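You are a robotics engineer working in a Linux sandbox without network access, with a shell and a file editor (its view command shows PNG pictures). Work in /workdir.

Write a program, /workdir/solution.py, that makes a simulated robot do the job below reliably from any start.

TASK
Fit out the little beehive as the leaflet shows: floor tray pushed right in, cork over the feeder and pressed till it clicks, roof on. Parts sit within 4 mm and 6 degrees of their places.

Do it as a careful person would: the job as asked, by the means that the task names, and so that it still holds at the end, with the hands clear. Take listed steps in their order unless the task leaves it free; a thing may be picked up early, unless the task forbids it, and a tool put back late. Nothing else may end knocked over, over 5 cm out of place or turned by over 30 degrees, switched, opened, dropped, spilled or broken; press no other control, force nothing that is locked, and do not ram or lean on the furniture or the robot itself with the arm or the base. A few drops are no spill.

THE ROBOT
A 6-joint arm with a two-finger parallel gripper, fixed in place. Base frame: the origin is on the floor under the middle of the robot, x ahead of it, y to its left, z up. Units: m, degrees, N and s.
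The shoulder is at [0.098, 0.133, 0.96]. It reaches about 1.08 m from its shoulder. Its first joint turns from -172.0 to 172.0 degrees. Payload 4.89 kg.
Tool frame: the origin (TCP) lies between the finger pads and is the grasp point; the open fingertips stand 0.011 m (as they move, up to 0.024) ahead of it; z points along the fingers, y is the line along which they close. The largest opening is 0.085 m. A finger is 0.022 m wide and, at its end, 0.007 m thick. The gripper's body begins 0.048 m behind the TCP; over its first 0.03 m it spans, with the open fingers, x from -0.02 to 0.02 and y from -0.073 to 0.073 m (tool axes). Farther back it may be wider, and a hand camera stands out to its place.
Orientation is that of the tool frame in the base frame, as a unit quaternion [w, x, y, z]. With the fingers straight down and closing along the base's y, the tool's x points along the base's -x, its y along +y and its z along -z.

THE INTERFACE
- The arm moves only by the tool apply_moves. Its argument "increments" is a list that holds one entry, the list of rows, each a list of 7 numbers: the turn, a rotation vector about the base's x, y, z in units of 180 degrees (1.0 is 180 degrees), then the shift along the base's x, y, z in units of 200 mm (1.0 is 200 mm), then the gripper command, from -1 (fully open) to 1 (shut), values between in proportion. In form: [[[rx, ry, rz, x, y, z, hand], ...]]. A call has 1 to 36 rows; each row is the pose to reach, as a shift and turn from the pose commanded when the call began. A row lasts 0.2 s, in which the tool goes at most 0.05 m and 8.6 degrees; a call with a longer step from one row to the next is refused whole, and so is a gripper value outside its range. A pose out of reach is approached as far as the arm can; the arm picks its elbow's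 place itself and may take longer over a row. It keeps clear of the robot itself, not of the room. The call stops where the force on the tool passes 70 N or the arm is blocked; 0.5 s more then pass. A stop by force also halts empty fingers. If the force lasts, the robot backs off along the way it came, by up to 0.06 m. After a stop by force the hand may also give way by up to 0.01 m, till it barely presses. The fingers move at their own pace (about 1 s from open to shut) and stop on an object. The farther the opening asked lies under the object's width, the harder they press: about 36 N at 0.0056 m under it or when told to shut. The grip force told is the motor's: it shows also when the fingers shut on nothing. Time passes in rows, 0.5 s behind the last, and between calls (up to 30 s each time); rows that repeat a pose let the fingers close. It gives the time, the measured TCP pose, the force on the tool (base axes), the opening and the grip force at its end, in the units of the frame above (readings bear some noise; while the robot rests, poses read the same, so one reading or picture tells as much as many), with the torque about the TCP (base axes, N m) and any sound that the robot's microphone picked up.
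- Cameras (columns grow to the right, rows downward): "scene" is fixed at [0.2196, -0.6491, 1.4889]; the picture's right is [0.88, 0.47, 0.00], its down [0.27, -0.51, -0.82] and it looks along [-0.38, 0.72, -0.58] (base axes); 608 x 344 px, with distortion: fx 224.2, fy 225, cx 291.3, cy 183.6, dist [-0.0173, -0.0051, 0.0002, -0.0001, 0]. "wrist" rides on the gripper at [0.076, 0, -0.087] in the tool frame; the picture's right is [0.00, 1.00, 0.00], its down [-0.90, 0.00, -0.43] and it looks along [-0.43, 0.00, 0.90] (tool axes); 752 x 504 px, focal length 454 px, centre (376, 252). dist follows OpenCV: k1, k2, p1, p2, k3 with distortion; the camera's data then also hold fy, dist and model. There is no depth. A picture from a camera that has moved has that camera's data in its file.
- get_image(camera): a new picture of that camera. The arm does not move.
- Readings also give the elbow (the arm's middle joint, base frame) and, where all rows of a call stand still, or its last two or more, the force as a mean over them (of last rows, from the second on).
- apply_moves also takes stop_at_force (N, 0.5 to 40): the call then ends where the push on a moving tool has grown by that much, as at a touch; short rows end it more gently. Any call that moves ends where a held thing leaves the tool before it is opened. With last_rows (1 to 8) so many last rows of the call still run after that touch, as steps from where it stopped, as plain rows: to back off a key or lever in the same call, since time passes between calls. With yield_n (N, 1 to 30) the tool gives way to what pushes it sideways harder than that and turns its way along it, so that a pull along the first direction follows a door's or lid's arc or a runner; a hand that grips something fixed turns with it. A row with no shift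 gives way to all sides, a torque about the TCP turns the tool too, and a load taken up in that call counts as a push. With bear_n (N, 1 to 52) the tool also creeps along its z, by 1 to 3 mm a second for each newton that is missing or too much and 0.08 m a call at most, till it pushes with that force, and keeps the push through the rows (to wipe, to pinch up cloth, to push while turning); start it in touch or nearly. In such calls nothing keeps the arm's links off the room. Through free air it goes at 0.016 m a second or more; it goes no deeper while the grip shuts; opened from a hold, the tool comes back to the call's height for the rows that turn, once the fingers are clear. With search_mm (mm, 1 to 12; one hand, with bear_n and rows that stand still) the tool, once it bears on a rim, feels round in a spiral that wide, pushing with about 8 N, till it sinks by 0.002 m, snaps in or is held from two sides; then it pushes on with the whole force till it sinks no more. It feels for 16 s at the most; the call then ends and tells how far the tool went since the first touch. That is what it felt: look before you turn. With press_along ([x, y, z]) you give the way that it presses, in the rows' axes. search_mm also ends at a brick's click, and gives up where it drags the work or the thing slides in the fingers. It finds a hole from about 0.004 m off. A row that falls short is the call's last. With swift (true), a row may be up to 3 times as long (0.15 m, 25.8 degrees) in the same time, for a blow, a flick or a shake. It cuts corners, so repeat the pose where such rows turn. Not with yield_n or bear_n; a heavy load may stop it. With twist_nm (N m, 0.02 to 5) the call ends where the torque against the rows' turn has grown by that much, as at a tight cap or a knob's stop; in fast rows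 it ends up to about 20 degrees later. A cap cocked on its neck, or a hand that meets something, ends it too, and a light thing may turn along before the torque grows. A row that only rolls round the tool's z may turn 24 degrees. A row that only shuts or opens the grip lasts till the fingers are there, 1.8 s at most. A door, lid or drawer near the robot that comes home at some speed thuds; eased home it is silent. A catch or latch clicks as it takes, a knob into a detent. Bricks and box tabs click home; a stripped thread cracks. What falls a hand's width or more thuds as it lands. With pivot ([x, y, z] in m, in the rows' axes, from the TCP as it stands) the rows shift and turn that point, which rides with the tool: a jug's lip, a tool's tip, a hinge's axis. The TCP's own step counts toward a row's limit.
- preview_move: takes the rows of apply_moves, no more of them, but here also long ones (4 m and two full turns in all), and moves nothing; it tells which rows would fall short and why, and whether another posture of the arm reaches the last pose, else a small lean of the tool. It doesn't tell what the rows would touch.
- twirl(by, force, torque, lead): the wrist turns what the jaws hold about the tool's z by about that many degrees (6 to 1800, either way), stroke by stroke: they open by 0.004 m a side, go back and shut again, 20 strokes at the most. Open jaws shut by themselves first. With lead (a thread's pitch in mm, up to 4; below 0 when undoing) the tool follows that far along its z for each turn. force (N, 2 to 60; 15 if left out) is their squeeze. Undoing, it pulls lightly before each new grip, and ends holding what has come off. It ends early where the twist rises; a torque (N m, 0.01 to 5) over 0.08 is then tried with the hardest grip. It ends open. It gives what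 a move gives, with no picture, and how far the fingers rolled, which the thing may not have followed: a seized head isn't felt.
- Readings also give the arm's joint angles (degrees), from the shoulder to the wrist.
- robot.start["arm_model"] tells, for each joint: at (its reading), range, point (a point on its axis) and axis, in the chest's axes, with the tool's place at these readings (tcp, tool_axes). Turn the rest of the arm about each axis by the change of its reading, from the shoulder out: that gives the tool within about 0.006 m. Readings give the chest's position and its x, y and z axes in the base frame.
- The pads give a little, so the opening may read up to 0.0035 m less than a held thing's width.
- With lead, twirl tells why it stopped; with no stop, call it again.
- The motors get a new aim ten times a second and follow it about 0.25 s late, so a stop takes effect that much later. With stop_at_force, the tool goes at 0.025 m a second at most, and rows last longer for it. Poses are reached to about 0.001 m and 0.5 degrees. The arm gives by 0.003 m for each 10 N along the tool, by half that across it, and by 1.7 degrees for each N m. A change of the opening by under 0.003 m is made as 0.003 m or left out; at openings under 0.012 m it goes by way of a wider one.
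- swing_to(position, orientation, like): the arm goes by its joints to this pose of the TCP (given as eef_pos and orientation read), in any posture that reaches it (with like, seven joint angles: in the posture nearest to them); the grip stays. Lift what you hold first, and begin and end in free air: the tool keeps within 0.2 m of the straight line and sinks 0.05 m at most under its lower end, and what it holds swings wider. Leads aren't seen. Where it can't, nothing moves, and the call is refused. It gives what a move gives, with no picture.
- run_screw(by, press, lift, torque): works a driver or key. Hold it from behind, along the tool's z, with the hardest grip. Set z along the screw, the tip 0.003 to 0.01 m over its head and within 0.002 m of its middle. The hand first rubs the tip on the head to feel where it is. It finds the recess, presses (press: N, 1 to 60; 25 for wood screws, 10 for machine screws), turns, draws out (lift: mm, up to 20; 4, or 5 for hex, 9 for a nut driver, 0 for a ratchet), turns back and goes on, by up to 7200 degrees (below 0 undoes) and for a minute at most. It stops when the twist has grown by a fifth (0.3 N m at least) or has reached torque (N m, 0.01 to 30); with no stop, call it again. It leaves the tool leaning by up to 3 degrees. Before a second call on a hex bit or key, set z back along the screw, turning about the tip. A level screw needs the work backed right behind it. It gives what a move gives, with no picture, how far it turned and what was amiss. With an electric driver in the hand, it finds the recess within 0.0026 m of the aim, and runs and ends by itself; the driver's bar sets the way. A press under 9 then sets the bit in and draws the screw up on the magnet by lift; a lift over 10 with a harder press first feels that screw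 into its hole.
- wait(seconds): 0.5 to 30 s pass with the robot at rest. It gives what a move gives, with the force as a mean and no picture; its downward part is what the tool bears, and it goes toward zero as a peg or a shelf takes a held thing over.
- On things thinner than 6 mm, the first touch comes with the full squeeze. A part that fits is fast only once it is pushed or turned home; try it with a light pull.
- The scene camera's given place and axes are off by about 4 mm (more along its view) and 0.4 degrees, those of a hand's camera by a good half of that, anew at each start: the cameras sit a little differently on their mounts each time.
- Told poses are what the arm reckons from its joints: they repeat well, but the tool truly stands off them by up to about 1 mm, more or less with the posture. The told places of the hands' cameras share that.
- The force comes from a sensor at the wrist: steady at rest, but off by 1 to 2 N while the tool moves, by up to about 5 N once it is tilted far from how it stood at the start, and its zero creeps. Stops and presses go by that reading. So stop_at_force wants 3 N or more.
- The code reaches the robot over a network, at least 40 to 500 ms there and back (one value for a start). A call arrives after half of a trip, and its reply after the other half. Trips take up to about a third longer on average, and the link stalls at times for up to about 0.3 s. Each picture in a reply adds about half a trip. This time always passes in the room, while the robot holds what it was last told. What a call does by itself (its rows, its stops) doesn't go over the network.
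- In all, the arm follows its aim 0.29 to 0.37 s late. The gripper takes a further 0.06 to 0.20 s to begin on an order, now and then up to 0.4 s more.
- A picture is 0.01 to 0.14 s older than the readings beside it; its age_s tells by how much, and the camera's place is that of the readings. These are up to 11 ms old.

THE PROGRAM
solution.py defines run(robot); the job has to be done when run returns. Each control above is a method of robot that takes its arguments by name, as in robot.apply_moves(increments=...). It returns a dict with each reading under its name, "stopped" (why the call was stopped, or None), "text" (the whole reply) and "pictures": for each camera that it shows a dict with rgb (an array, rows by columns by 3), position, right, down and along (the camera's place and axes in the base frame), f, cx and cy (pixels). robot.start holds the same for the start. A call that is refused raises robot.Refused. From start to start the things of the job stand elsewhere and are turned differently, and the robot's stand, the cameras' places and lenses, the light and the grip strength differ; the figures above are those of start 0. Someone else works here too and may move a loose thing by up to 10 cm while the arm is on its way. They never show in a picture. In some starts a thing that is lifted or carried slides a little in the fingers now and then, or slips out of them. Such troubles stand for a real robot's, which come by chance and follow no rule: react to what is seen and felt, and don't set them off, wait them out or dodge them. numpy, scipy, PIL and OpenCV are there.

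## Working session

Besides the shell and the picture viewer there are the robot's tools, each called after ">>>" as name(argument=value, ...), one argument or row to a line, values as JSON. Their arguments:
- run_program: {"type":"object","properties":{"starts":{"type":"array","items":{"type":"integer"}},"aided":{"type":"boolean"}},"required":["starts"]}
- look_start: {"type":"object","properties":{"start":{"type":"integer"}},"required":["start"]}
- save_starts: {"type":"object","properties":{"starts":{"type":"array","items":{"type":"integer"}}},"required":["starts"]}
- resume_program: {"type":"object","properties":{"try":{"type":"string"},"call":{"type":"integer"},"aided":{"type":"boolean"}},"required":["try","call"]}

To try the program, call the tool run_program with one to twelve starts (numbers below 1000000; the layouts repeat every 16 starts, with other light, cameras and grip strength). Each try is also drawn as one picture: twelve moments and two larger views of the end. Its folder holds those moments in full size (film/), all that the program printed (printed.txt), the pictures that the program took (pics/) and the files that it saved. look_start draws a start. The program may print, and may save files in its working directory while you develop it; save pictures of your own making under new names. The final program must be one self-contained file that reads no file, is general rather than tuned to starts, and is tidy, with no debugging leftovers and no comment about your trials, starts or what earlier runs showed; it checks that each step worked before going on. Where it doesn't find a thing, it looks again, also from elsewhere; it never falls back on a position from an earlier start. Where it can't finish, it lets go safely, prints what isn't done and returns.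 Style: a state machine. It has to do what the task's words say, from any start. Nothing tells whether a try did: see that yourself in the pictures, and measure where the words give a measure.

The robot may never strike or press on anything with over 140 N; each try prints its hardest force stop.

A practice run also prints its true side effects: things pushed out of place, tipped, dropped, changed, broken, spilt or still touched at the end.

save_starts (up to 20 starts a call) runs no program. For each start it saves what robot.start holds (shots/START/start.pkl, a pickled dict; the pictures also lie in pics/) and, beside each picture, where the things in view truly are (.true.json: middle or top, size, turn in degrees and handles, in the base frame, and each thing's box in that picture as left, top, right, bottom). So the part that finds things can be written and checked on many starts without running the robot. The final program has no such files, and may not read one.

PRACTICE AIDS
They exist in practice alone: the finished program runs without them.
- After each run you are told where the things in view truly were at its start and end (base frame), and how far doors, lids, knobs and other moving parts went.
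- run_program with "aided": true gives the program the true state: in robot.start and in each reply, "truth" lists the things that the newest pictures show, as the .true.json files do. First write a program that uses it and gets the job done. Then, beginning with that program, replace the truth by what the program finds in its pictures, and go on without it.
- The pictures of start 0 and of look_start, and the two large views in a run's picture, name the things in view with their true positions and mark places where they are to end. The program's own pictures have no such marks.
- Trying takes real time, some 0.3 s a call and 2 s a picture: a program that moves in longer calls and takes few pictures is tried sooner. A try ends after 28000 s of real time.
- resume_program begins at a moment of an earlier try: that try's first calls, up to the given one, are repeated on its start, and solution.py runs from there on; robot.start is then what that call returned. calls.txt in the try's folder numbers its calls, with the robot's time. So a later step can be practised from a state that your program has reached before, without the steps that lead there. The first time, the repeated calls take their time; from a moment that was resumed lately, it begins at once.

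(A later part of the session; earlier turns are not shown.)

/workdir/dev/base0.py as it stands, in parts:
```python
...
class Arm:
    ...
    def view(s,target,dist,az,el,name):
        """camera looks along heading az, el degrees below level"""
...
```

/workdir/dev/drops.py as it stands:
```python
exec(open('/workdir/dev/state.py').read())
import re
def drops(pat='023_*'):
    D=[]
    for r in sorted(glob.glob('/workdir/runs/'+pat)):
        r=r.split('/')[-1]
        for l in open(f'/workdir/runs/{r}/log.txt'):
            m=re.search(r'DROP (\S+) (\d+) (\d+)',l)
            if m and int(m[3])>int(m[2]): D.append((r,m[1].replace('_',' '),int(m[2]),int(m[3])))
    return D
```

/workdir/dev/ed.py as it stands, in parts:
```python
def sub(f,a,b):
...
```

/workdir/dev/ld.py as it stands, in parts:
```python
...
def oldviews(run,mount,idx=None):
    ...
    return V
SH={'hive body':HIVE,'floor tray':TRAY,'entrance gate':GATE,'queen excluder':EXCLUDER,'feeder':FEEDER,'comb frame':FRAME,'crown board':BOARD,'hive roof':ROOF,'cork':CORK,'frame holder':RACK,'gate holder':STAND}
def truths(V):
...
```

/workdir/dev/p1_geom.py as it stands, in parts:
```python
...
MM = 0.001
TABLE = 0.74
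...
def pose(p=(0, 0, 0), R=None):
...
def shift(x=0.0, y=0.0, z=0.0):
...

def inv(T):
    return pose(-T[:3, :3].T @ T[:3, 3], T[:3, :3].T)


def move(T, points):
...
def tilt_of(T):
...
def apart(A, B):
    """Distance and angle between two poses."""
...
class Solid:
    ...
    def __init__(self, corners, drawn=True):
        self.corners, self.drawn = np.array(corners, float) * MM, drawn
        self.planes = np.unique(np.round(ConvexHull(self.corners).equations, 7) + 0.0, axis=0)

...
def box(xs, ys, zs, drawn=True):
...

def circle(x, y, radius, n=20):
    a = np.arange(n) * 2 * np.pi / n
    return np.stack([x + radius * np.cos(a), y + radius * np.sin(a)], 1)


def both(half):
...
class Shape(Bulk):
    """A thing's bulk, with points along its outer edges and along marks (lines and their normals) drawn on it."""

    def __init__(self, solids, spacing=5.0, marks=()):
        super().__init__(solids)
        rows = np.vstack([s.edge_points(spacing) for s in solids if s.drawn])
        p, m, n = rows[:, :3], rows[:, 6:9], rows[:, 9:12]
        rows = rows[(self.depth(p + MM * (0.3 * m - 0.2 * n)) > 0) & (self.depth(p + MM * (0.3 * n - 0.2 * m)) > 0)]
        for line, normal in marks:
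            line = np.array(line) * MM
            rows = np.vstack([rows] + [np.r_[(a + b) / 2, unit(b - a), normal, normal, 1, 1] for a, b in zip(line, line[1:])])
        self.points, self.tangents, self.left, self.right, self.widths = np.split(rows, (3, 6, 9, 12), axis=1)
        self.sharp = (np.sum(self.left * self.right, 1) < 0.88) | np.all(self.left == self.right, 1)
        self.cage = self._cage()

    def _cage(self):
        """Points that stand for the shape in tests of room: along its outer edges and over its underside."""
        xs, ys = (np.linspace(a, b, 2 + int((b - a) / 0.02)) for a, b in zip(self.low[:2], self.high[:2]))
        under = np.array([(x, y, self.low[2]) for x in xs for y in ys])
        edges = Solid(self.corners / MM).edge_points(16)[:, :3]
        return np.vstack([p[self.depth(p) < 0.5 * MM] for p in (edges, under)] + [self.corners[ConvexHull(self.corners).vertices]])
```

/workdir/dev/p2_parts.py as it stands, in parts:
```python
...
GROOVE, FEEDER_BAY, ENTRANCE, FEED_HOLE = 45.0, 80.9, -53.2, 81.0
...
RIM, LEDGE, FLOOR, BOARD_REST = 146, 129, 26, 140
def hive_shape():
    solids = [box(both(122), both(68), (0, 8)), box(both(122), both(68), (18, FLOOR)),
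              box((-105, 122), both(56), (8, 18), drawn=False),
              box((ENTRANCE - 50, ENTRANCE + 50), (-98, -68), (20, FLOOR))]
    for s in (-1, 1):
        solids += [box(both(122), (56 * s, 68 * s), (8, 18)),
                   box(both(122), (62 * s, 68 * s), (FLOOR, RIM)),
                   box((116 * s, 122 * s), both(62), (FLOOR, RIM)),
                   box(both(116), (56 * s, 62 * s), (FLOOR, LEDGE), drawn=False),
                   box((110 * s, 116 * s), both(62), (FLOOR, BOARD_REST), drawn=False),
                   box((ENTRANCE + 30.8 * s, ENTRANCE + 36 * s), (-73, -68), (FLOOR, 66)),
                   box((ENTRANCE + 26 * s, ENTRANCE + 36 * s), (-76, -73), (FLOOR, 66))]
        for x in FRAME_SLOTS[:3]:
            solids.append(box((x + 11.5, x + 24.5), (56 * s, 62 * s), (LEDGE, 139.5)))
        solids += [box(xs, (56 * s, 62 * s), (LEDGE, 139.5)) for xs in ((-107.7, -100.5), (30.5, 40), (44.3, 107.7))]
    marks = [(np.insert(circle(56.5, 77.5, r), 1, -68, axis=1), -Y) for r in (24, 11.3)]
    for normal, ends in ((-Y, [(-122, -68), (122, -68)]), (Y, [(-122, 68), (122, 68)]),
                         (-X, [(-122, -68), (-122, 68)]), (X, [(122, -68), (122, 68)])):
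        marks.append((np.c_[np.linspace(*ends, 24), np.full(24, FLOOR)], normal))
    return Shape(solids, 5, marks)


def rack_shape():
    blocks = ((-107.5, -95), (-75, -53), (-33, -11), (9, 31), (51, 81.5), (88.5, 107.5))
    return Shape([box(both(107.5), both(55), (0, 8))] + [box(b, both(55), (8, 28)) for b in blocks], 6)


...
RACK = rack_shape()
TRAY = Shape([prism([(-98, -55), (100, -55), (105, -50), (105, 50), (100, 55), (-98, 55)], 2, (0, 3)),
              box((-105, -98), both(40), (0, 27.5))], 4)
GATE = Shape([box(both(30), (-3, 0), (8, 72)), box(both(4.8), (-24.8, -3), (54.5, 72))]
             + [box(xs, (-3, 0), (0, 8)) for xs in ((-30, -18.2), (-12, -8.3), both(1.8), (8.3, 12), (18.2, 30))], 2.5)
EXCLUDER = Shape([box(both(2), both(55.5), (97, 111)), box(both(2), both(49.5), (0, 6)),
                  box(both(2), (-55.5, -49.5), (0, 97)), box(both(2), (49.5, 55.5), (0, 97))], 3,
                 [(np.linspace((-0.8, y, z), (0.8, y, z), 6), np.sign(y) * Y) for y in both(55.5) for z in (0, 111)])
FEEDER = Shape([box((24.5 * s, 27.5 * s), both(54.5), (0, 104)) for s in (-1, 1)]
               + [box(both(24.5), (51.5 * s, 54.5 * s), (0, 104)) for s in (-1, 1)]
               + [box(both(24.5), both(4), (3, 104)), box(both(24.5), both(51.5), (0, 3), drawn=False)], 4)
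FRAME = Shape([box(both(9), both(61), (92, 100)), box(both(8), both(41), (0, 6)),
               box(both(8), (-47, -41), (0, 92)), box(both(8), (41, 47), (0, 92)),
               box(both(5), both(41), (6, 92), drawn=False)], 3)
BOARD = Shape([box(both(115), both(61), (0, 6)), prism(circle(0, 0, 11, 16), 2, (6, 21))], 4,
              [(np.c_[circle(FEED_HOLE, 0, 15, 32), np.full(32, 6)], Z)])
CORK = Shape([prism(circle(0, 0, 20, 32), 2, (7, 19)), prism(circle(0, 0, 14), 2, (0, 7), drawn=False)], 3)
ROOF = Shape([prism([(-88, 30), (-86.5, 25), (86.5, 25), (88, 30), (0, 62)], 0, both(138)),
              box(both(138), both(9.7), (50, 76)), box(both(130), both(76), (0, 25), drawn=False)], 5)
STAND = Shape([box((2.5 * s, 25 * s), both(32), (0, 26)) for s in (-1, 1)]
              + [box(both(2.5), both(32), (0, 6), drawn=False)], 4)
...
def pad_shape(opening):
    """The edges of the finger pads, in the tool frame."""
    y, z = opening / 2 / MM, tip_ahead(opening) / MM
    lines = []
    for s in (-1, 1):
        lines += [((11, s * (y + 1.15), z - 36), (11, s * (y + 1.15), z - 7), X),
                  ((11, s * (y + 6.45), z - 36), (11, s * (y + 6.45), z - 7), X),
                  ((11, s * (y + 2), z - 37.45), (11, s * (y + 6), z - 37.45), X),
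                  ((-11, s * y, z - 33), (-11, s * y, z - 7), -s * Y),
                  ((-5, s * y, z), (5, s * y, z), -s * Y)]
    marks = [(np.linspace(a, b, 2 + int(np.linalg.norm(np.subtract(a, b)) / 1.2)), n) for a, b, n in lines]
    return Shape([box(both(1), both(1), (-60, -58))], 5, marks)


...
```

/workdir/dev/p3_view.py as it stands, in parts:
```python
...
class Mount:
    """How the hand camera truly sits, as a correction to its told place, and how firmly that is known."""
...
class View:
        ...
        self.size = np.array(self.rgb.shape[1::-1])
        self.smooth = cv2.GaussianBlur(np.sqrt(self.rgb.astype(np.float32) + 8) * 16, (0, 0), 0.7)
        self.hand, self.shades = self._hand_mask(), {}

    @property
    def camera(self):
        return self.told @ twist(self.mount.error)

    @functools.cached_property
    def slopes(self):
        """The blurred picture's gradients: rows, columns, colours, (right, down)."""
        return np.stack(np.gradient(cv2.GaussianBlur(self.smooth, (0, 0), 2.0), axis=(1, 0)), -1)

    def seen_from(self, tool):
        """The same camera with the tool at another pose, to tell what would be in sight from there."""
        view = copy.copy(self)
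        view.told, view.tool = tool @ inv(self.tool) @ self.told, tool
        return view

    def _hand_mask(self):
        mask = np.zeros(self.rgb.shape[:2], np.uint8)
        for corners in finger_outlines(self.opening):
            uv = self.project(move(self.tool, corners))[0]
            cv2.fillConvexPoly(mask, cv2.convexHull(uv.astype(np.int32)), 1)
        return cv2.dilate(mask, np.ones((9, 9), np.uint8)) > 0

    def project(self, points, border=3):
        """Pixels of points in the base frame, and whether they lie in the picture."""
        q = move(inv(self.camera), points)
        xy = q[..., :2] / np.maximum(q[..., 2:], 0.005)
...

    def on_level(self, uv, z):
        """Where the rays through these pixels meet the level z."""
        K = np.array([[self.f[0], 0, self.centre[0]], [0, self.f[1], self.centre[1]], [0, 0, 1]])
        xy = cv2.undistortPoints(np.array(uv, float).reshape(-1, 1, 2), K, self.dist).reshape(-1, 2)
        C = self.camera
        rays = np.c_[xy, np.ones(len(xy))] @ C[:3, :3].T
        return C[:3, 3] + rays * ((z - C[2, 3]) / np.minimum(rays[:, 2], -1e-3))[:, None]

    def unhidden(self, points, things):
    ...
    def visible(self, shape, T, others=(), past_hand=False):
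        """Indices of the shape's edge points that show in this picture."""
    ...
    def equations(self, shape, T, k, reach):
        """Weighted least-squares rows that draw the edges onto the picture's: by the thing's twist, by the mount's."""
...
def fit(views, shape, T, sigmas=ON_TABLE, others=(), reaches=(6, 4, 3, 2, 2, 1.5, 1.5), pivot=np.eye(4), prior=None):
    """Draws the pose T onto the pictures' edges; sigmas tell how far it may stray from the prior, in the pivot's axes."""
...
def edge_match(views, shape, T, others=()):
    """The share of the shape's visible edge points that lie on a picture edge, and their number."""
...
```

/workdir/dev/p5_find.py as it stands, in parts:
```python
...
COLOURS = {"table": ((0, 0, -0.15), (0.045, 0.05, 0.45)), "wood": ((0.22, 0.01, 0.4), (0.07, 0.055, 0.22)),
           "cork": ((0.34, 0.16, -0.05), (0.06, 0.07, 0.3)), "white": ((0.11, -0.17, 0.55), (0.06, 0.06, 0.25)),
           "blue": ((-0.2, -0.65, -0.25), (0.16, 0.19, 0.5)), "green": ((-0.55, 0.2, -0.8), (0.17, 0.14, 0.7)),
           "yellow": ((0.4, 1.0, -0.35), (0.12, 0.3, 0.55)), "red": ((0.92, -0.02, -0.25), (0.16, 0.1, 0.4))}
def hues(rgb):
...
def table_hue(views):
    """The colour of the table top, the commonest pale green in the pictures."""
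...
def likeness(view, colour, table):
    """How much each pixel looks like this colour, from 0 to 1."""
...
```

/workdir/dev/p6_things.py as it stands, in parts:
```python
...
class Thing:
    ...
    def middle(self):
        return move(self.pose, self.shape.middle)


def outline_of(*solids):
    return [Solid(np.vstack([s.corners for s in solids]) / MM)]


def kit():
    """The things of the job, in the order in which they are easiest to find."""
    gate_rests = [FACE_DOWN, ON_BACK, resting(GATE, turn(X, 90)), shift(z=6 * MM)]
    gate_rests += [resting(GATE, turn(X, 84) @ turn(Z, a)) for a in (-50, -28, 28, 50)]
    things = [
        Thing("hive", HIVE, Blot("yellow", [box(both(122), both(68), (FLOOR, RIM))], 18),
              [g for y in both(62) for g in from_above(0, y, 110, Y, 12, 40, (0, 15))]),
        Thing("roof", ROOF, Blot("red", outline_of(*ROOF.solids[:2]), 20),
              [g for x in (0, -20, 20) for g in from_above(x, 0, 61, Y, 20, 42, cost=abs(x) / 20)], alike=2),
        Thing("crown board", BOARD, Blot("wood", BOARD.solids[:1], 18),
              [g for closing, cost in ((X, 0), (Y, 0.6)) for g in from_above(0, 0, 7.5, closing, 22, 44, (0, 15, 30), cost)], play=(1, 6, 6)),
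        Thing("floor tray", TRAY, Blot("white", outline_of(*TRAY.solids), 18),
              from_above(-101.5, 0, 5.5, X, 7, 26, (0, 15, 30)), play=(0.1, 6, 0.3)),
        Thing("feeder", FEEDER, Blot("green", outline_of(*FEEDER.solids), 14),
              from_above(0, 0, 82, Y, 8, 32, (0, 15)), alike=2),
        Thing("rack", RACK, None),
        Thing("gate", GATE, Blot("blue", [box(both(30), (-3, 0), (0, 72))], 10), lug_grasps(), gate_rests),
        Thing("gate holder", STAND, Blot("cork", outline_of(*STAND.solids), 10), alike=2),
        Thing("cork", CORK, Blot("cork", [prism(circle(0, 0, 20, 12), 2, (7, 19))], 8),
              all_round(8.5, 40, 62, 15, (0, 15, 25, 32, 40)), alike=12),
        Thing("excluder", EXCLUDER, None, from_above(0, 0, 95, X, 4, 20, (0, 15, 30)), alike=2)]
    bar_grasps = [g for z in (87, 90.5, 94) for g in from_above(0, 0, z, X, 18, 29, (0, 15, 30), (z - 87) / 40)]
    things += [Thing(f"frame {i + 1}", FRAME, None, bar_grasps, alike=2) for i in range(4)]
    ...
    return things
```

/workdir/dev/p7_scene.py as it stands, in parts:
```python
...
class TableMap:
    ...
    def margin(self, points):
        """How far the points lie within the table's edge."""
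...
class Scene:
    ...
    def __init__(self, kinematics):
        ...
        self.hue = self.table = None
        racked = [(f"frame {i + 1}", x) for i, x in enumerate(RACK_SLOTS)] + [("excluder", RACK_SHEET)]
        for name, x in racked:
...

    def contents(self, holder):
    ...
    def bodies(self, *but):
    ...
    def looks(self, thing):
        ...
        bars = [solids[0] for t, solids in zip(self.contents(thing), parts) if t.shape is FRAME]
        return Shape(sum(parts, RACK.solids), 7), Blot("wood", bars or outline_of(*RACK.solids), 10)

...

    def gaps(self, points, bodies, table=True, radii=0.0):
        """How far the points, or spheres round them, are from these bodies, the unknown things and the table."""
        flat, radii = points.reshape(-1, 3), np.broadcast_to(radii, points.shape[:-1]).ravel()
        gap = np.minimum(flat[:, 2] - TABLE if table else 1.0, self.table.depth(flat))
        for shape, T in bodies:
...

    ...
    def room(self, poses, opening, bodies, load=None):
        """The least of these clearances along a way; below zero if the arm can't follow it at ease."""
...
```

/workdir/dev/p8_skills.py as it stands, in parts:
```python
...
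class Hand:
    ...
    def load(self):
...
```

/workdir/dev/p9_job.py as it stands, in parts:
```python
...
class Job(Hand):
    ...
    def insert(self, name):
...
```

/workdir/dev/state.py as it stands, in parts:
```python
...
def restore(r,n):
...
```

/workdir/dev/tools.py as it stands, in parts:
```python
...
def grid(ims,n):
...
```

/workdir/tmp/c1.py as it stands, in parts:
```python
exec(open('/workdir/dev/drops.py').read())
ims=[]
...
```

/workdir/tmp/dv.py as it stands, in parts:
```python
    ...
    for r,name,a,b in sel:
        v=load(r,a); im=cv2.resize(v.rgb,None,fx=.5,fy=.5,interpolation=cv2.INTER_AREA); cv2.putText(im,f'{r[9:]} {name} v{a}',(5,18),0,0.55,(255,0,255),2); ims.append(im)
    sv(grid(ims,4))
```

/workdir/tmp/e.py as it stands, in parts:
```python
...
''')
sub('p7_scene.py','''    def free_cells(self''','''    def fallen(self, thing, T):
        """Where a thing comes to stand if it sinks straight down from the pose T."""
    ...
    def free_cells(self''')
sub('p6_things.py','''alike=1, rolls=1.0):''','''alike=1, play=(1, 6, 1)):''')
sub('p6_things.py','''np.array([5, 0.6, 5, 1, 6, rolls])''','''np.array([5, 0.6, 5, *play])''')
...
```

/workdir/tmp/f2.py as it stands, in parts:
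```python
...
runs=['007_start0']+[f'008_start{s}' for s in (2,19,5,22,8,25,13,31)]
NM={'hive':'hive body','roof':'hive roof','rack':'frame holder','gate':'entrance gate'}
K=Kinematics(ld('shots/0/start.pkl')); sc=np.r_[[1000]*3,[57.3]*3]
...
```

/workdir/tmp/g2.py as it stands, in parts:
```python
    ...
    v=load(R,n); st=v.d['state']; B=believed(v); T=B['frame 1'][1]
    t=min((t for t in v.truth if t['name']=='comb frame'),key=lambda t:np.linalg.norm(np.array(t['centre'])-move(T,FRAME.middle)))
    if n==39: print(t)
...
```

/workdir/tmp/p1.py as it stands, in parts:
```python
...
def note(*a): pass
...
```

View /workdir/tmp/o.png

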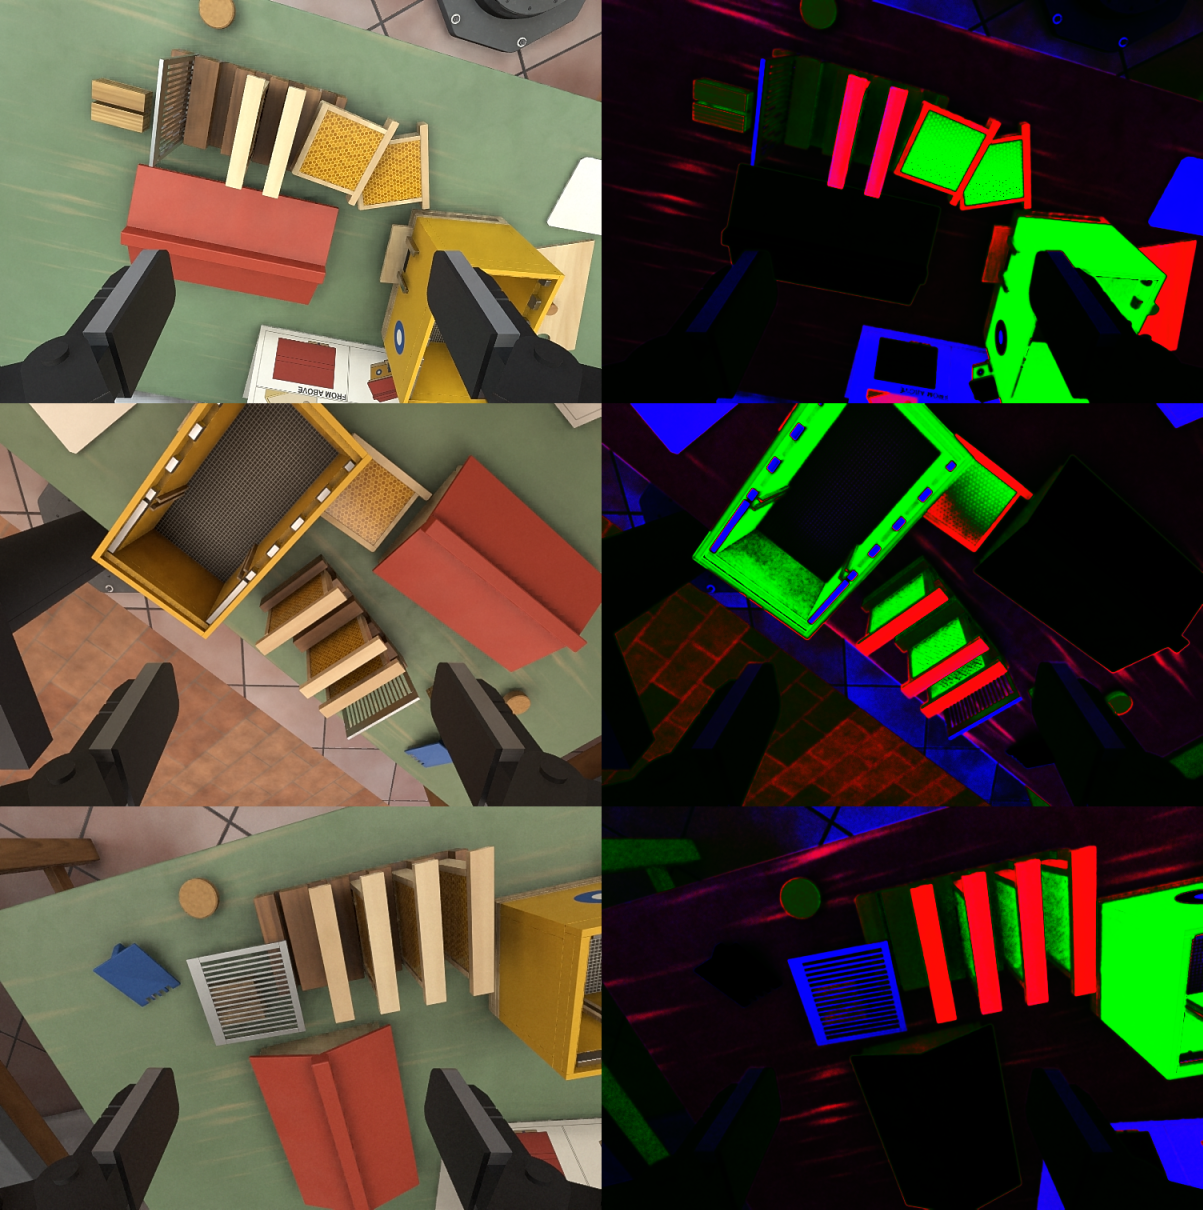

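```bash
cd /workdir
python3 - <<'E'
import sys; sys.path.insert(0,'dev')
from ed import *
sub('p1_geom.py','''        self.corners, self.drawn = np.array(corners, float) * MM, drawn
''','''        self.corners, self.drawn, self.colour = np.array(corners, float) * MM, drawn, None
''')
sub('p1_geom.py','''def circle(x, y''','''def painted(colour, *solids):
    for solid in solids:
        solid.colour = solid.colour or colour
    return list(solids)


def circle(x, y''')
sub('p1_geom.py','''    def __init__(self, solids, spacing=5.0, marks=()):
        super().__init__(solids)
''','''    def __init__(self, colour, solids, spacing=5.0, marks=()):
        super().__init__(painted(colour, *solids))
''')
sub('p1_geom.py','''    def _cage(self):''','''    @functools.cached_property
    def skin(self):
        """Points strewn evenly over the surface, their normals and their colours."""
        random, hulls = np.random.default_rng(0), [ConvexHull(s.corners) for s in self.solids]
        triangles = np.vstack([hull.points[hull.simplices] for hull in hulls])
        normals = np.vstack([hull.equations[:, :3] for hull in hulls])
        colours = np.repeat([s.colour for s in self.solids], [len(hull.simplices) for hull in hulls])
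        areas = np.linalg.norm(np.cross(triangles[:, 1] - triangles[:, 0], triangles[:, 2] - triangles[:, 0]), axis=1)
        k = random.choice(len(areas), 1500, p=areas / areas.sum())
        points = np.einsum("ni,nij->nj", random.dirichlet((1, 1, 1), len(k)), triangles[k])
        outer = self.depth(points + 0.5 * MM * normals[k]) > 0
        return points[outer], normals[k][outer], colours[k][outer]

    def _cage(self):''')
f='p2_parts.py'
sub(f,'''    solids = [box(both(122), both(68), (0, 8)), box(both(122), both(68), (18, FLOOR)),
              box((-105, 122), both(56), (8, 18), drawn=False),
              box((ENTRANCE - 50, ENTRANCE + 50), (-98, -68), (20, FLOOR))]
    for s in (-1, 1):
        solids += [box(both(122), (56 * s, 68 * s), (8, 18)),
                   box(both(122), (62 * s, 68 * s), (FLOOR, RIM)),
                   box((116 * s, 122 * s), both(62), (FLOOR, RIM)),
                   box(both(116), (56 * s, 62 * s), (FLOOR, LEDGE), drawn=False),
                   box((110 * s, 116 * s), both(62), (FLOOR, BOARD_REST), drawn=False),
                   box((ENTRANCE + 30.8 * s, ENTRANCE + 36 * s), (-73, -68), (FLOOR, 66)),
                   box((ENTRANCE + 26 * s, ENTRANCE + 36 * s), (-76, -73), (FLOOR, 66))]
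''','''    solids = painted("wood", box(both(122), both(68), (0, 8)), box(both(122), both(68), (18, FLOOR)),
                     box((-105, 122), both(56), (8, 18), drawn=False),
                     box((ENTRANCE - 50, ENTRANCE + 50), (-98, -68), (20, FLOOR)))
    for s in (-1, 1):
        solids += painted("wood", box(both(122), (56 * s, 68 * s), (8, 18)),
                          box((ENTRANCE + 30.8 * s, ENTRANCE + 36 * s), (-73, -68), (FLOOR, 66)),
                          box((ENTRANCE + 26 * s, ENTRANCE + 36 * s), (-76, -73), (FLOOR, 66)))
        solids += [box(both(122), (62 * s, 68 * s), (FLOOR, RIM)),
                   box((116 * s, 122 * s), both(62), (FLOOR, RIM)),
                   box(both(116), (56 * s, 62 * s), (FLOOR, LEDGE), drawn=False),
                   box((110 * s, 116 * s), both(62), (FLOOR, BOARD_REST), drawn=False)]
''')
sub(f,'return Shape(solids, 5, marks)','return Shape("yellow", solids, 5, marks)')
sub(f,'return Shape([box(both(107.5)','return Shape("cork", [box(both(107.5)')
for n,c in dict(TRAY='white',GATE='blue',EXCLUDER='white',FEEDER='green',FRAME='wood',BOARD='wood',CORK='cork',ROOF='red',STAND='cork').items():
    sub(f,f'\n{n} = Shape([',f'\n{n} = Shape("{c}", [')
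sub(f,'box(both(5), both(41), (6, 92), drawn=False)], 3)','*painted("yellow", box(both(5), both(41), (6, 92), drawn=False))], 3)')
sub(f,'return Shape([box(both(1)','return Shape(None, [box(both(1)')
sub('p7_scene.py','return Shape(sum(parts, RACK.solids), 7)','return Shape("wood", sum(parts, RACK.solids), 7)')
sub('p3_view.py','''    def on_level(self, uv, z):
        """Where the rays through these pixels meet the level z."""
        K = np.array([[self.f[0], 0, self.centre[0]], [0, self.f[1], self.centre[1]], [0, 0, 1]])
        xy = cv2.undistortPoints(np.array(uv, float).reshape(-1, 1, 2), K, self.dist).reshape(-1, 2)
        C = self.camera
        rays = np.c_[xy, np.ones(len(xy))] @ C[:3, :3].T
        return C[:3, 3] + rays * ((z - C[2, 3]) / np.minimum(rays[:, 2], -1e-3))[:, None]
''','''    def rays(self, step):
        """Directions, in the base frame, through the middles of squares of so many pixels; of depth one."""
        uv = np.stack(np.meshgrid(*(np.arange(n // step) * step + (step - 1) / 2 for n in self.size)), -1)
        K = np.array([[self.f[0], 0, self.centre[0]], [0, self.f[1], self.centre[1]], [0, 0, 1]])
        xy = cv2.undistortPoints(uv.reshape(-1, 1, 2), K, self.dist).reshape(uv.shape)
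        return np.insert(xy, 2, 1, axis=2) @ self.camera[:3, :3].T
''')
E
grep -n "on_level" dev/*.py
cat >> dev/p5_find.py <<'E'


class Clues:
    """What a picture shows beyond the known things: for each colour of a sought shape, where it is and shouldn't be."""

    STEP = 2

    def __init__(self, view, shape, bodies, table, hue):
        self.view, self.names = view, sorted({s.colour for s in shape.solids})
        rays, eye = view.rays(self.STEP), view.camera[:3, 3]
        self.depth = (TABLE - eye[2]) / np.minimum(rays[..., 2], -1e-3)
        expected = np.where(table.margin(eye + rays * self.depth[..., None]) > 0, "table", "floor").astype("U8")
        for other, T in bodies:
            for solid in other.solids:
                self.draw(solid, T, rays, expected)

        def small(image):
            return cv2.resize(np.float32(image), self.depth.shape[::-1], interpolation=cv2.INTER_AREA)

        explained = np.max([small(likeness(view, c, hue)) * cv2.dilate(np.float32(expected == c), np.ones((4, 4))) for c in COLOURS], 0)
        own = [small(likeness(view, c, hue)) * np.where(expected == "floor", 0.4, 1) for c in self.names]
        if shape is EXCLUDER:
            own = [cv2.morphologyEx(own[0], cv2.MORPH_CLOSE, np.ones((5, 5)))]
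            explained *= 1 - own[0] * (expected != "white")
        self.maps = np.array([((shade + np.max(own, 0)) / 2 - explained - 0.1) * (1 - small(view.hand)) for shade in own])

    def draw(self, solid, T, rays, expected):
        """Enters a solid into the maps of depth and of expected colour."""
        uv = self.view.project(move(T, solid.corners))[0] / self.STEP
        low, high = (np.clip(end, 0, self.depth.shape[::-1]).astype(int) for end in (uv.min(0), uv.max(0) + 2))
        patch = np.s_[low[1]:high[1], low[0]:high[0]]
        rate = rays[patch] @ (T[:3, :3] @ solid.planes[:, :3].T) + 1e-12
        t = -(solid.planes @ inv(T) @ self.view.camera[:, 3]) / rate
        enter, leave = np.where(rate < 0, t, 0).max(-1), np.where(rate > 0, t, 9).min(-1)
        nearest = enter < np.minimum(leave, self.depth[patch])
        self.depth[patch][nearest], expected[patch][nearest] = enter[nearest], solid.colour

    def blurred(self, blur):
        """The maps, blurred by a length at the depth of the picture's middle."""
        pixels = blur * self.view.f[0] / self.STEP / np.median(self.depth)
        return np.array([cv2.GaussianBlur(np.float32(m), (0, 0), pixels) for m in self.maps])

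    def read(self, maps, points, layers):
        """The maps' values at these points; zero where they are hidden."""
        uv, inside = self.view.project(points)
        col, row = (np.clip(uv[..., i] / self.STEP, 0, self.depth.shape[1 - i] - 1).astype(int) for i in (0, 1))
        depth = (points - self.view.camera[:3, 3]) @ self.view.camera[:3, 2]
        return maps[layers, row, col] * (inside & (depth < self.depth[row, col] + 6 * MM))

    def support(self, maps, shape, poses, count):
        """How well the picture bears out each of the poses, from -1 to about 1."""
        points, normals, colours = (a[:count] for a in shape.skin)
        eyes = np.einsum("nji,nj->ni", poses[:, :3, :3], self.view.camera[:3, 3] - poses[:, :3, 3])
        facing = np.maximum(eyes @ normals.T - np.sum(points * normals, 1), 0) / np.linalg.norm(eyes - shape.middle, axis=1)[:, None]
        at = points @ poses[:, :3, :3].transpose(0, 2, 1) + poses[:, None, :3, 3]
        return 4 * np.mean(facing * self.read(maps, at, np.searchsorted(self.names, colours)), 1)
E
python3 - <<'E'
import sys; sys.path.insert(0,'/workdir/dev')
from ed import *
sub('p7_scene.py','''    def gaps(self''','''    def seek_anyhow(self, thing, views, near=None):
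        """The thing's pose as these pictures show it, however it lies and on whatever; or None."""
        shape, others, random = thing.shape, self.bodies(thing, *self.contents(thing)), np.random.default_rng(len(views))
        clues, size = [Clues(v, shape, others, self.table, self.hue) for v in views], shape.radius
        centre, probes = shape.skin[0].mean(0), shape.skin[0][:40]

        def worth(poses, maps, count):
            sunk = -self.gaps(probes @ poses[:, :3, :3].transpose(0, 2, 1) + poses[:, None, :3, 3], others, strange=False)
            support = sum(c.support(m, shape, poses, count) for c, m in zip(clues, maps)) / min(len(views), 4)
            return support - np.clip(sunk / 0.01 - 0.3, 0, 1).mean(1) * 2

        cells = self.cells(size / 4, near, 0.25)
        cells = cells[self.table.margin(cells) > 0]
        spots = np.vstack([np.insert(cells, 2, TABLE + h, axis=1) for h in np.arange(0.01, 0.26, size / 4)])
        votes = sum(np.sqrt(np.maximum(c.read(c.blurred(size / 3).max(0)[None] + 0.2, spots, 0), 0)) for c in clues)
        starts, maps = [], [c.blurred(size / 10) for c in clues]
        for _ in range(5):
            spot = spots[votes.argmax()]
            votes[np.linalg.norm(spots - spot, axis=1) < 0.8 * size] = 0
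            poses = shift(*spot) @ jitters(random, 2000, size / 5, None) @ shift(*-centre)
            starts += list(poses[np.argsort(-worth(poses, maps, 100))[:10]])
        poses = np.array(starts)
        for keep, scale in zip((50, 50, 40, 30, 24, 20, 16, 14, 12, 12, 12, 12), np.geomspace(0.3, 0.03, 12)):
            steps = shift(*centre) @ jitters(random, 60, size * scale / 2, scale) @ shift(*-centre)
            tries, maps = poses[:, None] @ steps, [c.blurred(size * scale / 3) for c in clues]
            scores = worth(tries.reshape(-1, 4, 4), maps, 250).reshape(len(poses), -1)
            poses = tries[np.arange(len(poses)), scores.argmax(1)][np.argsort(-scores.max(1))[:keep]]
        found = []
        for T in thing.distinct(T @ flip for T in thing.distinct(poses)[:4] for flip in thing.flips):
            T = fit(views, shape, T, (6, 6, 6, 8, 8, 8), others, (10, 8, 6, 4, 3, 3, 2, 2, 1.5), shift(*centre))
            match, count = edge_match(views, shape, T, others)
            support = worth(T[None], maps, 800)[0]
            found.append((match * count / (count + 40) + support / 2, T, match, count, support))
        found.sort(key=lambda f: -f[0])
        note("anyhow", thing, *found[0])
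        self.found = found
        return found[0][1] if found[0][0] > 0.5 else None

    def gaps(self''')
sub('p7_scene.py','def gaps(self, points, bodies, table=True, radii=0.0):','def gaps(self, points, bodies, table=True, radii=0.0, strange=True):')
sub('p7_scene.py','gap = np.minimum(flat[:, 2] - TABLE if table else 1.0, self.table.depth(flat))','gap = np.minimum(flat[:, 2] - TABLE + (not table), self.table.depth(flat) if strange else 1.0)')
sub('p1_geom.py','''def inv(T):''','''def jitters(random, count, metres, radians):
    """A stack of random small poses, the first of them no move at all; without radians, they are turned anyhow."""
    scales = np.sqrt(np.linspace(0, 1, count))[:, None]
    turns = Rotation.from_rotvec(random.normal(size=(count, 3)) * scales * radians) if radians else Rotation.random(count, random)
    poses = np.tile(np.eye(4), (count, 1, 1))
    poses[:, :3, :3], poses[:, :3, 3] = turns.as_matrix(), random.normal(size=(count, 3)) * scales * metres
    return poses


def inv(T):''')
sub('p6_things.py','''        return move(self.pose, self.shape.middle)
''','''        return move(self.pose, self.shape.middle)

    @functools.cached_property
    def flips(self):
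        """Quarter and half turns after which the thing takes up much the same room."""
        centre, size = self.shape.skin[0].mean(0), self.shape.high - self.shape.low
        turns = [R for R in Rotation.create_group("O").as_matrix() if np.allclose(np.abs(R @ size), size, rtol=0.25)]
        return self.distinct(shift(*centre) @ pose(R=R) @ shift(*-centre) for R in turns)

    def distinct(self, poses):
        """The poses, without those in which the thing would look the same as in an earlier one."""
        kept = []
        for T in poses:
            gaps = [apart(T @ alike, K) for alike in self.turns for K in kept]
            if not any(distance < 0.012 and angle < 18 for distance, angle in gaps):
                kept.append(T)
        return kept
''')
E
cat > tmp/a1.py <<'E'
exec(open('/workdir/dev/drops.py').read())
TN={'crown board':'crown board','cork':'cork','feeder':'feeder','gate':'entrance gate','excluder':'queen excluder'}
sel=[d for d in drops(os.environ.get('PAT','023_*')) if any(a in d[1] or a in d[0]+d[1] for a in sys.argv[2:])]; ims=[]
for r,name,a,b in sel:
    J=restore(r,b-1); t=J.things[name]; V=[load(r,n) for n in range(a,b)]
    for o in [d[1] for d in drops(r) if d[2]<a]:
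        f=f'/workdir/tmp/found_{r}_{o}.pkl'
        if os.path.exists(f): J.things[o].pose=ld(f)
    near=t.middle; t0=time.time(); T=J.scene.seek_anyhow(t,V,near); dt=time.time()-t0; F=J.scene.found
    if T is not None: pickle.dump(T,open(f'/workdir/tmp/found_{r}_{name}.pkl','wb'))
    T=F[0][1]; c=move(T,t.shape.middle)
    tr=[x for v in V for x in v.truth if x['name']==TN.get(name,'comb frame')]
    tr=min(tr,key=lambda x:np.linalg.norm(c-x['centre'])) if tr else None
    print(r[9:],name,len(V),'%.0fs'%dt,'err',tr and np.round((c-tr['centre'])*1000),'tilt %.0f/%s'%(tilt_of(T),tr and tr['tilt']),' | '.join('%.2f m%.2f n%d s%.2f'%(f[0],f[2],f[3],f[4]) for f in F[:2]),flush=True)
    oth=J.scene.bodies(t); v=max(V,key=lambda v:len(v.visible(t.shape,T,oth)))
    im=draw(v,[(t.shape,T)],1,others=oth); u=np.clip(v.project(c)[0].astype(int),125,v.size-125); im=im[u[1]-125:u[1]+125,u[0]-125:u[0]+125].copy()
    cv2.putText(im,f'{r[9:]} {name}',(3,15),0,0.5,(0,255,255),2); ims.append(im)
sv(grid(ims,min(6,len(ims))),f'tmp/{sys.argv[1]}.png')
E
export OMP_NUM_THREADS=1; (timeout 560 python3 tmp/a1.py o frame excl > tmp/a.txt 2>&1 &  timeout 560 python3 tmp/a1.py o1 board cork gate feeder > tmp/b.txt 2>&1; wait); cat tmp/a.txt tmp/b.txt
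```

```text
33 frame 2 3 4s err [-2. -2.  2.] tilt 61/58 0.94 m0.55 n859 s0.83 | 0.76 m0.40 n847 s0.76
33 frame 4 4 5s err [-2. -2.  5.] tilt 175/180 0.59 m0.49 n738 s0.25 | 0.58 m0.48 n785 s0.23
34 frame 2 3 3s err [ 0. -1.  3.] tilt 92/90 0.88 m0.57 n661 s0.70 | 0.78 m0.49 n641 s0.65
35 excluder 4 4s err [-0.  0.  2.] tilt 90/91 0.98 m0.46 n1103 s1.06 | 0.98 m0.49 n1082 s1.01
36 frame 2 4 4s err [ 0. -0.  7.] tilt 1/0 0.59 m0.50 n896 s0.23 | 0.59 m0.49 n896 s0.24
36 frame 4 4 5s err [-5. -0.  9.] tilt 67/67 0.78 m0.46 n1113 s0.67 | 0.71 m0.38 n1114 s0.69
37 frame 4 4 5s err [181. 186. -32.] tilt 19/8 0.20 m0.18 n909 s0.05 | 0.19 m0.18 n841 s0.03
39 frame 1 4 5s err [ 1.  1. -0.] tilt 40/84 0.71 m0.50 n968 s0.47 | 0.67 m0.46 n980 s0.45
39 frame 3 4 4s err [-1.  1.  1.] tilt 1/0 0.77 m0.67 n815 s0.28 | 0.48 m0.37 n977 s0.24
42 frame 2 4 6s err [-14. 187.  92.] tilt 94/82 0.40 m0.30 n747 s0.21 | 0.39 m0.33 n675 s0.17
43 frame 1 4 5s err [0. 0. 0.] tilt 0/0 0.77 m0.61 n965 s0.38 | 0.53 m0.39 n1018 s0.32
43 frame 4 4 6s err [ 14. -29.  31.] tilt 107/90 0.57 m0.39 n973 s0.40 | 0.57 m0.39 n937 s0.39
45 frame 1 4 5s err [ 0. -0.  0.] tilt 18/19 0.62 m0.53 n896 s0.23 | 0.45 m0.35 n826 s0.24
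45 frame 3 3 3s err [-1. -1.  2.] tilt 89/89 0.99 m0.54 n833 s0.96 | 0.87 m0.46 n854 s0.87
33 crown board 4 4s err [-1. -1.  1.] tilt 0/0 1.31 m0.82 n933 s1.05 | 1.24 m0.81 n720 s0.94
33 cork 1 1s err [2. 1. 3.] tilt 179/0 0.93 m0.90 n53 s0.83 | 0.92 m0.88 n52 s0.85
34 feeder 4 4s err [ 0. -1. -2.] tilt 89/0 0.79 m0.51 n628 s0.61 | 0.78 m0.51 n628 s0.60
34 cork 4 4s err [-0. -1.  6.] tilt 178/0 1.03 m0.69 n174 s0.94 | 1.02 m0.67 n175 s0.94
35 cork 4 4s err [-0.  1.  6.] tilt 177/0 1.01 m0.66 n190 s0.93 | 1.01 m0.66 n189 s0.93
36 crown board 4 4s err [-2. -3.  6.] tilt 2/0 1.18 m0.50 n896 s1.41 | 1.15 m0.46 n896 s1.43
36 cork 4 4s err [-1. -2.  3.] tilt 32/0 0.82 m0.41 n196 s0.96 | 0.81 m0.40 n197 s0.96
37 feeder 4 6s err [-1. -1.  1.] tilt 133/47 0.77 m0.46 n605 s0.68 | 0.68 m0.35 n531 s0.72
37 cork 4 4s err [157.  74. 166.] tilt 84/0 0.26 m0.36 n83 s0.04 | 0.26 m0.35 n84 s0.04
39 crown board 3 3s err [-1. -0.  1.] tilt 2/2 1.45 m0.79 n698 s1.41 | 1.35 m0.67 n698 s1.44
39 gate 3 4s err [-1.  1.  2.] tilt 99/98 1.09 m0.58 n382 s1.13 | 0.97 m0.49 n473 s1.03
42 crown board 4 4s err [ 1.  1. -0.] tilt 15/14 1.34 m0.77 n798 s1.21 | 1.33 m0.77 n799 s1.21
42 gate 4 5s err [ 1.  0. -1.] tilt 90/90 1.34 m0.74 n665 s1.29 | 1.34 m0.74 n666 s1.29
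43 crown board 4 4s err [-0. -0.  0.] tilt 0/0 1.50 m0.79 n924 s1.48 | 1.40 m0.67 n924 s1.52
43 gate 4 4s err [ 0. -1.  1.] tilt 63/64 1.21 m0.67 n601 s1.16 | 1.07 m0.53 n698 s1.13
44 feeder 4 5s err [ 3. -1. -2.] tilt 88/91 0.82 m0.46 n583 s0.79 | 0.75 m0.37 n516 s0.82
44 cork 4 4s err [ 1. -1.  5.] tilt 173/0 0.88 m0.50 n191 s0.93 | 0.86 m0.48 n192 s0.93
45 crown board 4 4s err [-0. -0.  1.] tilt 2/1 1.35 m0.66 n924 s1.44 | 1.28 m0.56 n925 s1.48
45 gate 4 5s err [-1. -1.  1.] tilt 119/118 0.99 m0.66 n481 s0.77 | 0.94 m0.65 n358 s0.69
```

View /workdir/tmp/o.png

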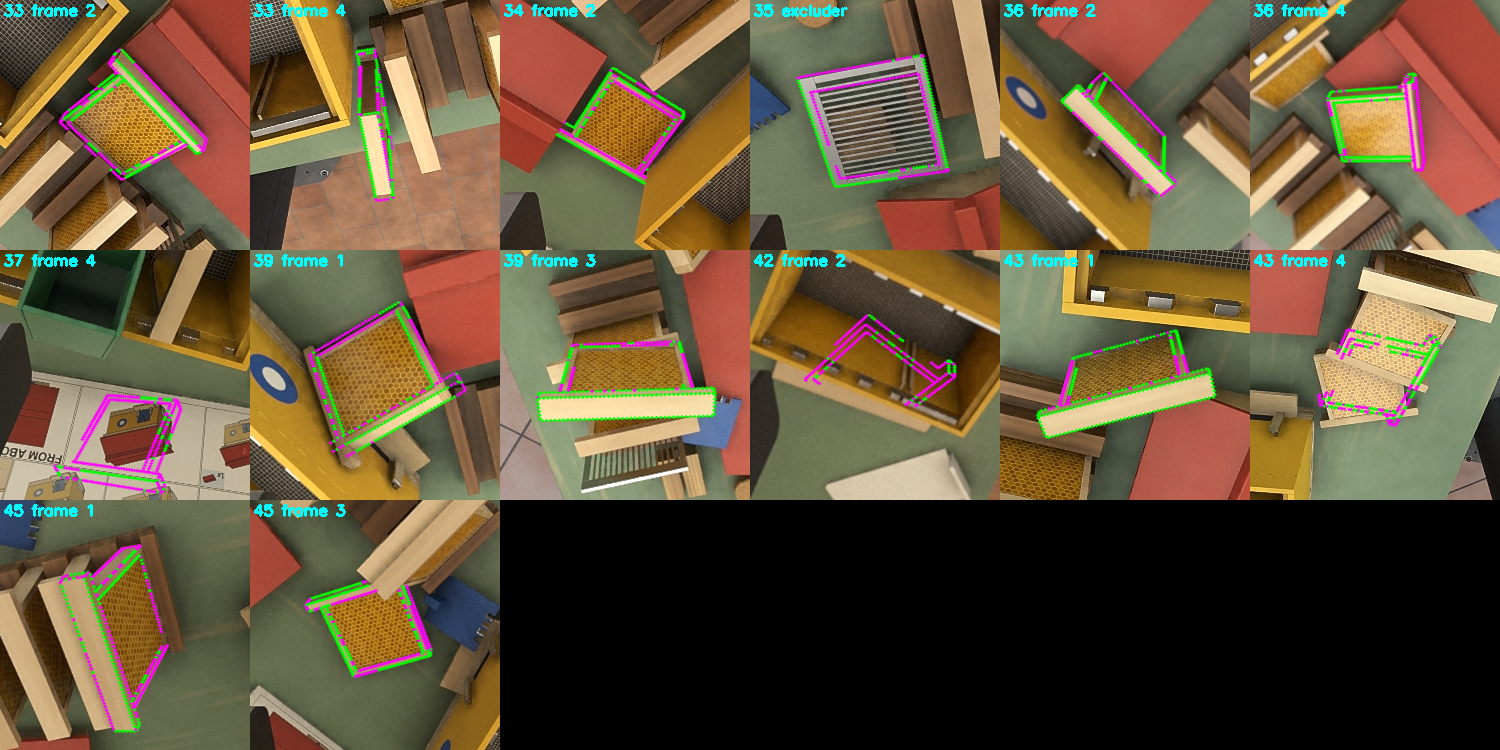

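View /workdir/tmp/o1.png

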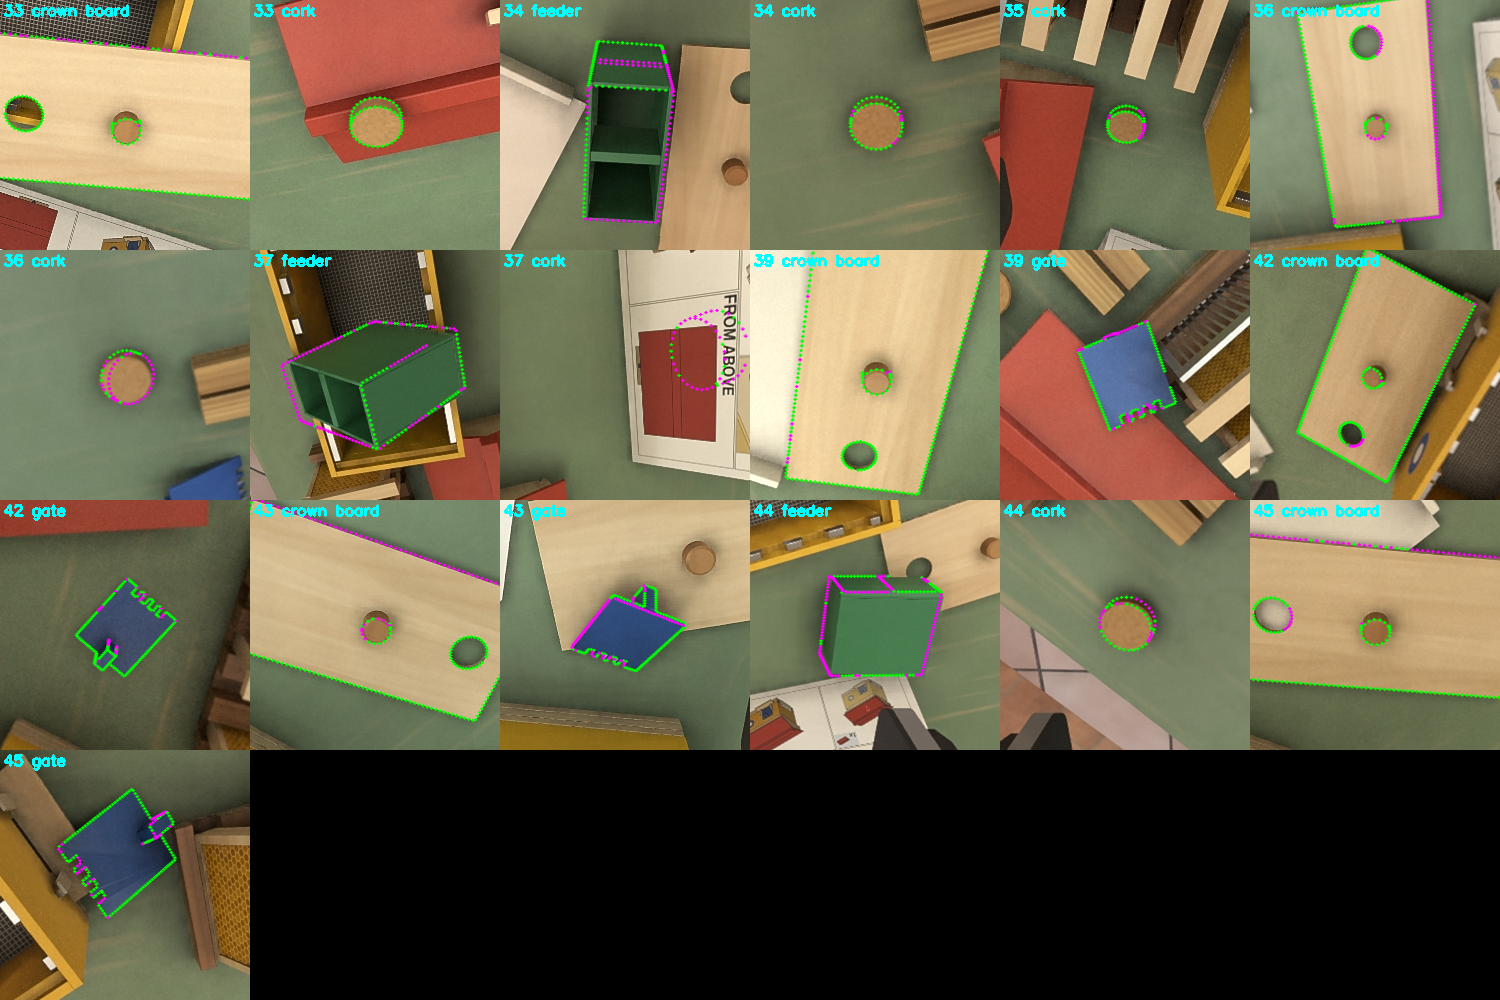

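```bash
cd /workdir; cat > tmp/c2.py <<'E'
exec(open('/workdir/dev/drops.py').read())
ims=[]
for r,name,a,b,tn in (('023_start37','cork',20,24,'cork'),('023_start37','frame 4',26,30,'comb frame'),('023_start42','frame 2',18,22,'comb frame')):
    hue=table_hue(oldviews(r,Mount(),range(10)))
    for n in range(a,b):
        v=load(r,n); tr=[x for x in v.truth if x['name']==tn]
        if tn=='cork' and tr:
            u=v.project(np.array(tr[0]['centre']))[0].astype(int); print(tr[0]['centre'],(hues(v.rgb)-hue)[u[1]-3:u[1]+3,u[0]-3:u[0]+3].mean((0,1)))
        ims.append(cv2.resize(v.rgb,None,fx=.5,fy=.5,interpolation=cv2.INTER_AREA))
sv(grid(ims,4))
E
python3 tmp/c2.py
```

```text
[0.702, 0.249, 0.776] [ 0.4113  0.2164 -0.4836]
[0.702, 0.249, 0.776] [-0.3656  0.1276 -0.4618]
[0.702, 0.249, 0.776] [-0.4452  0.111  -0.4833]
[0.702, 0.249, 0.776] [-0.4196  0.2256 -0.6894]
```

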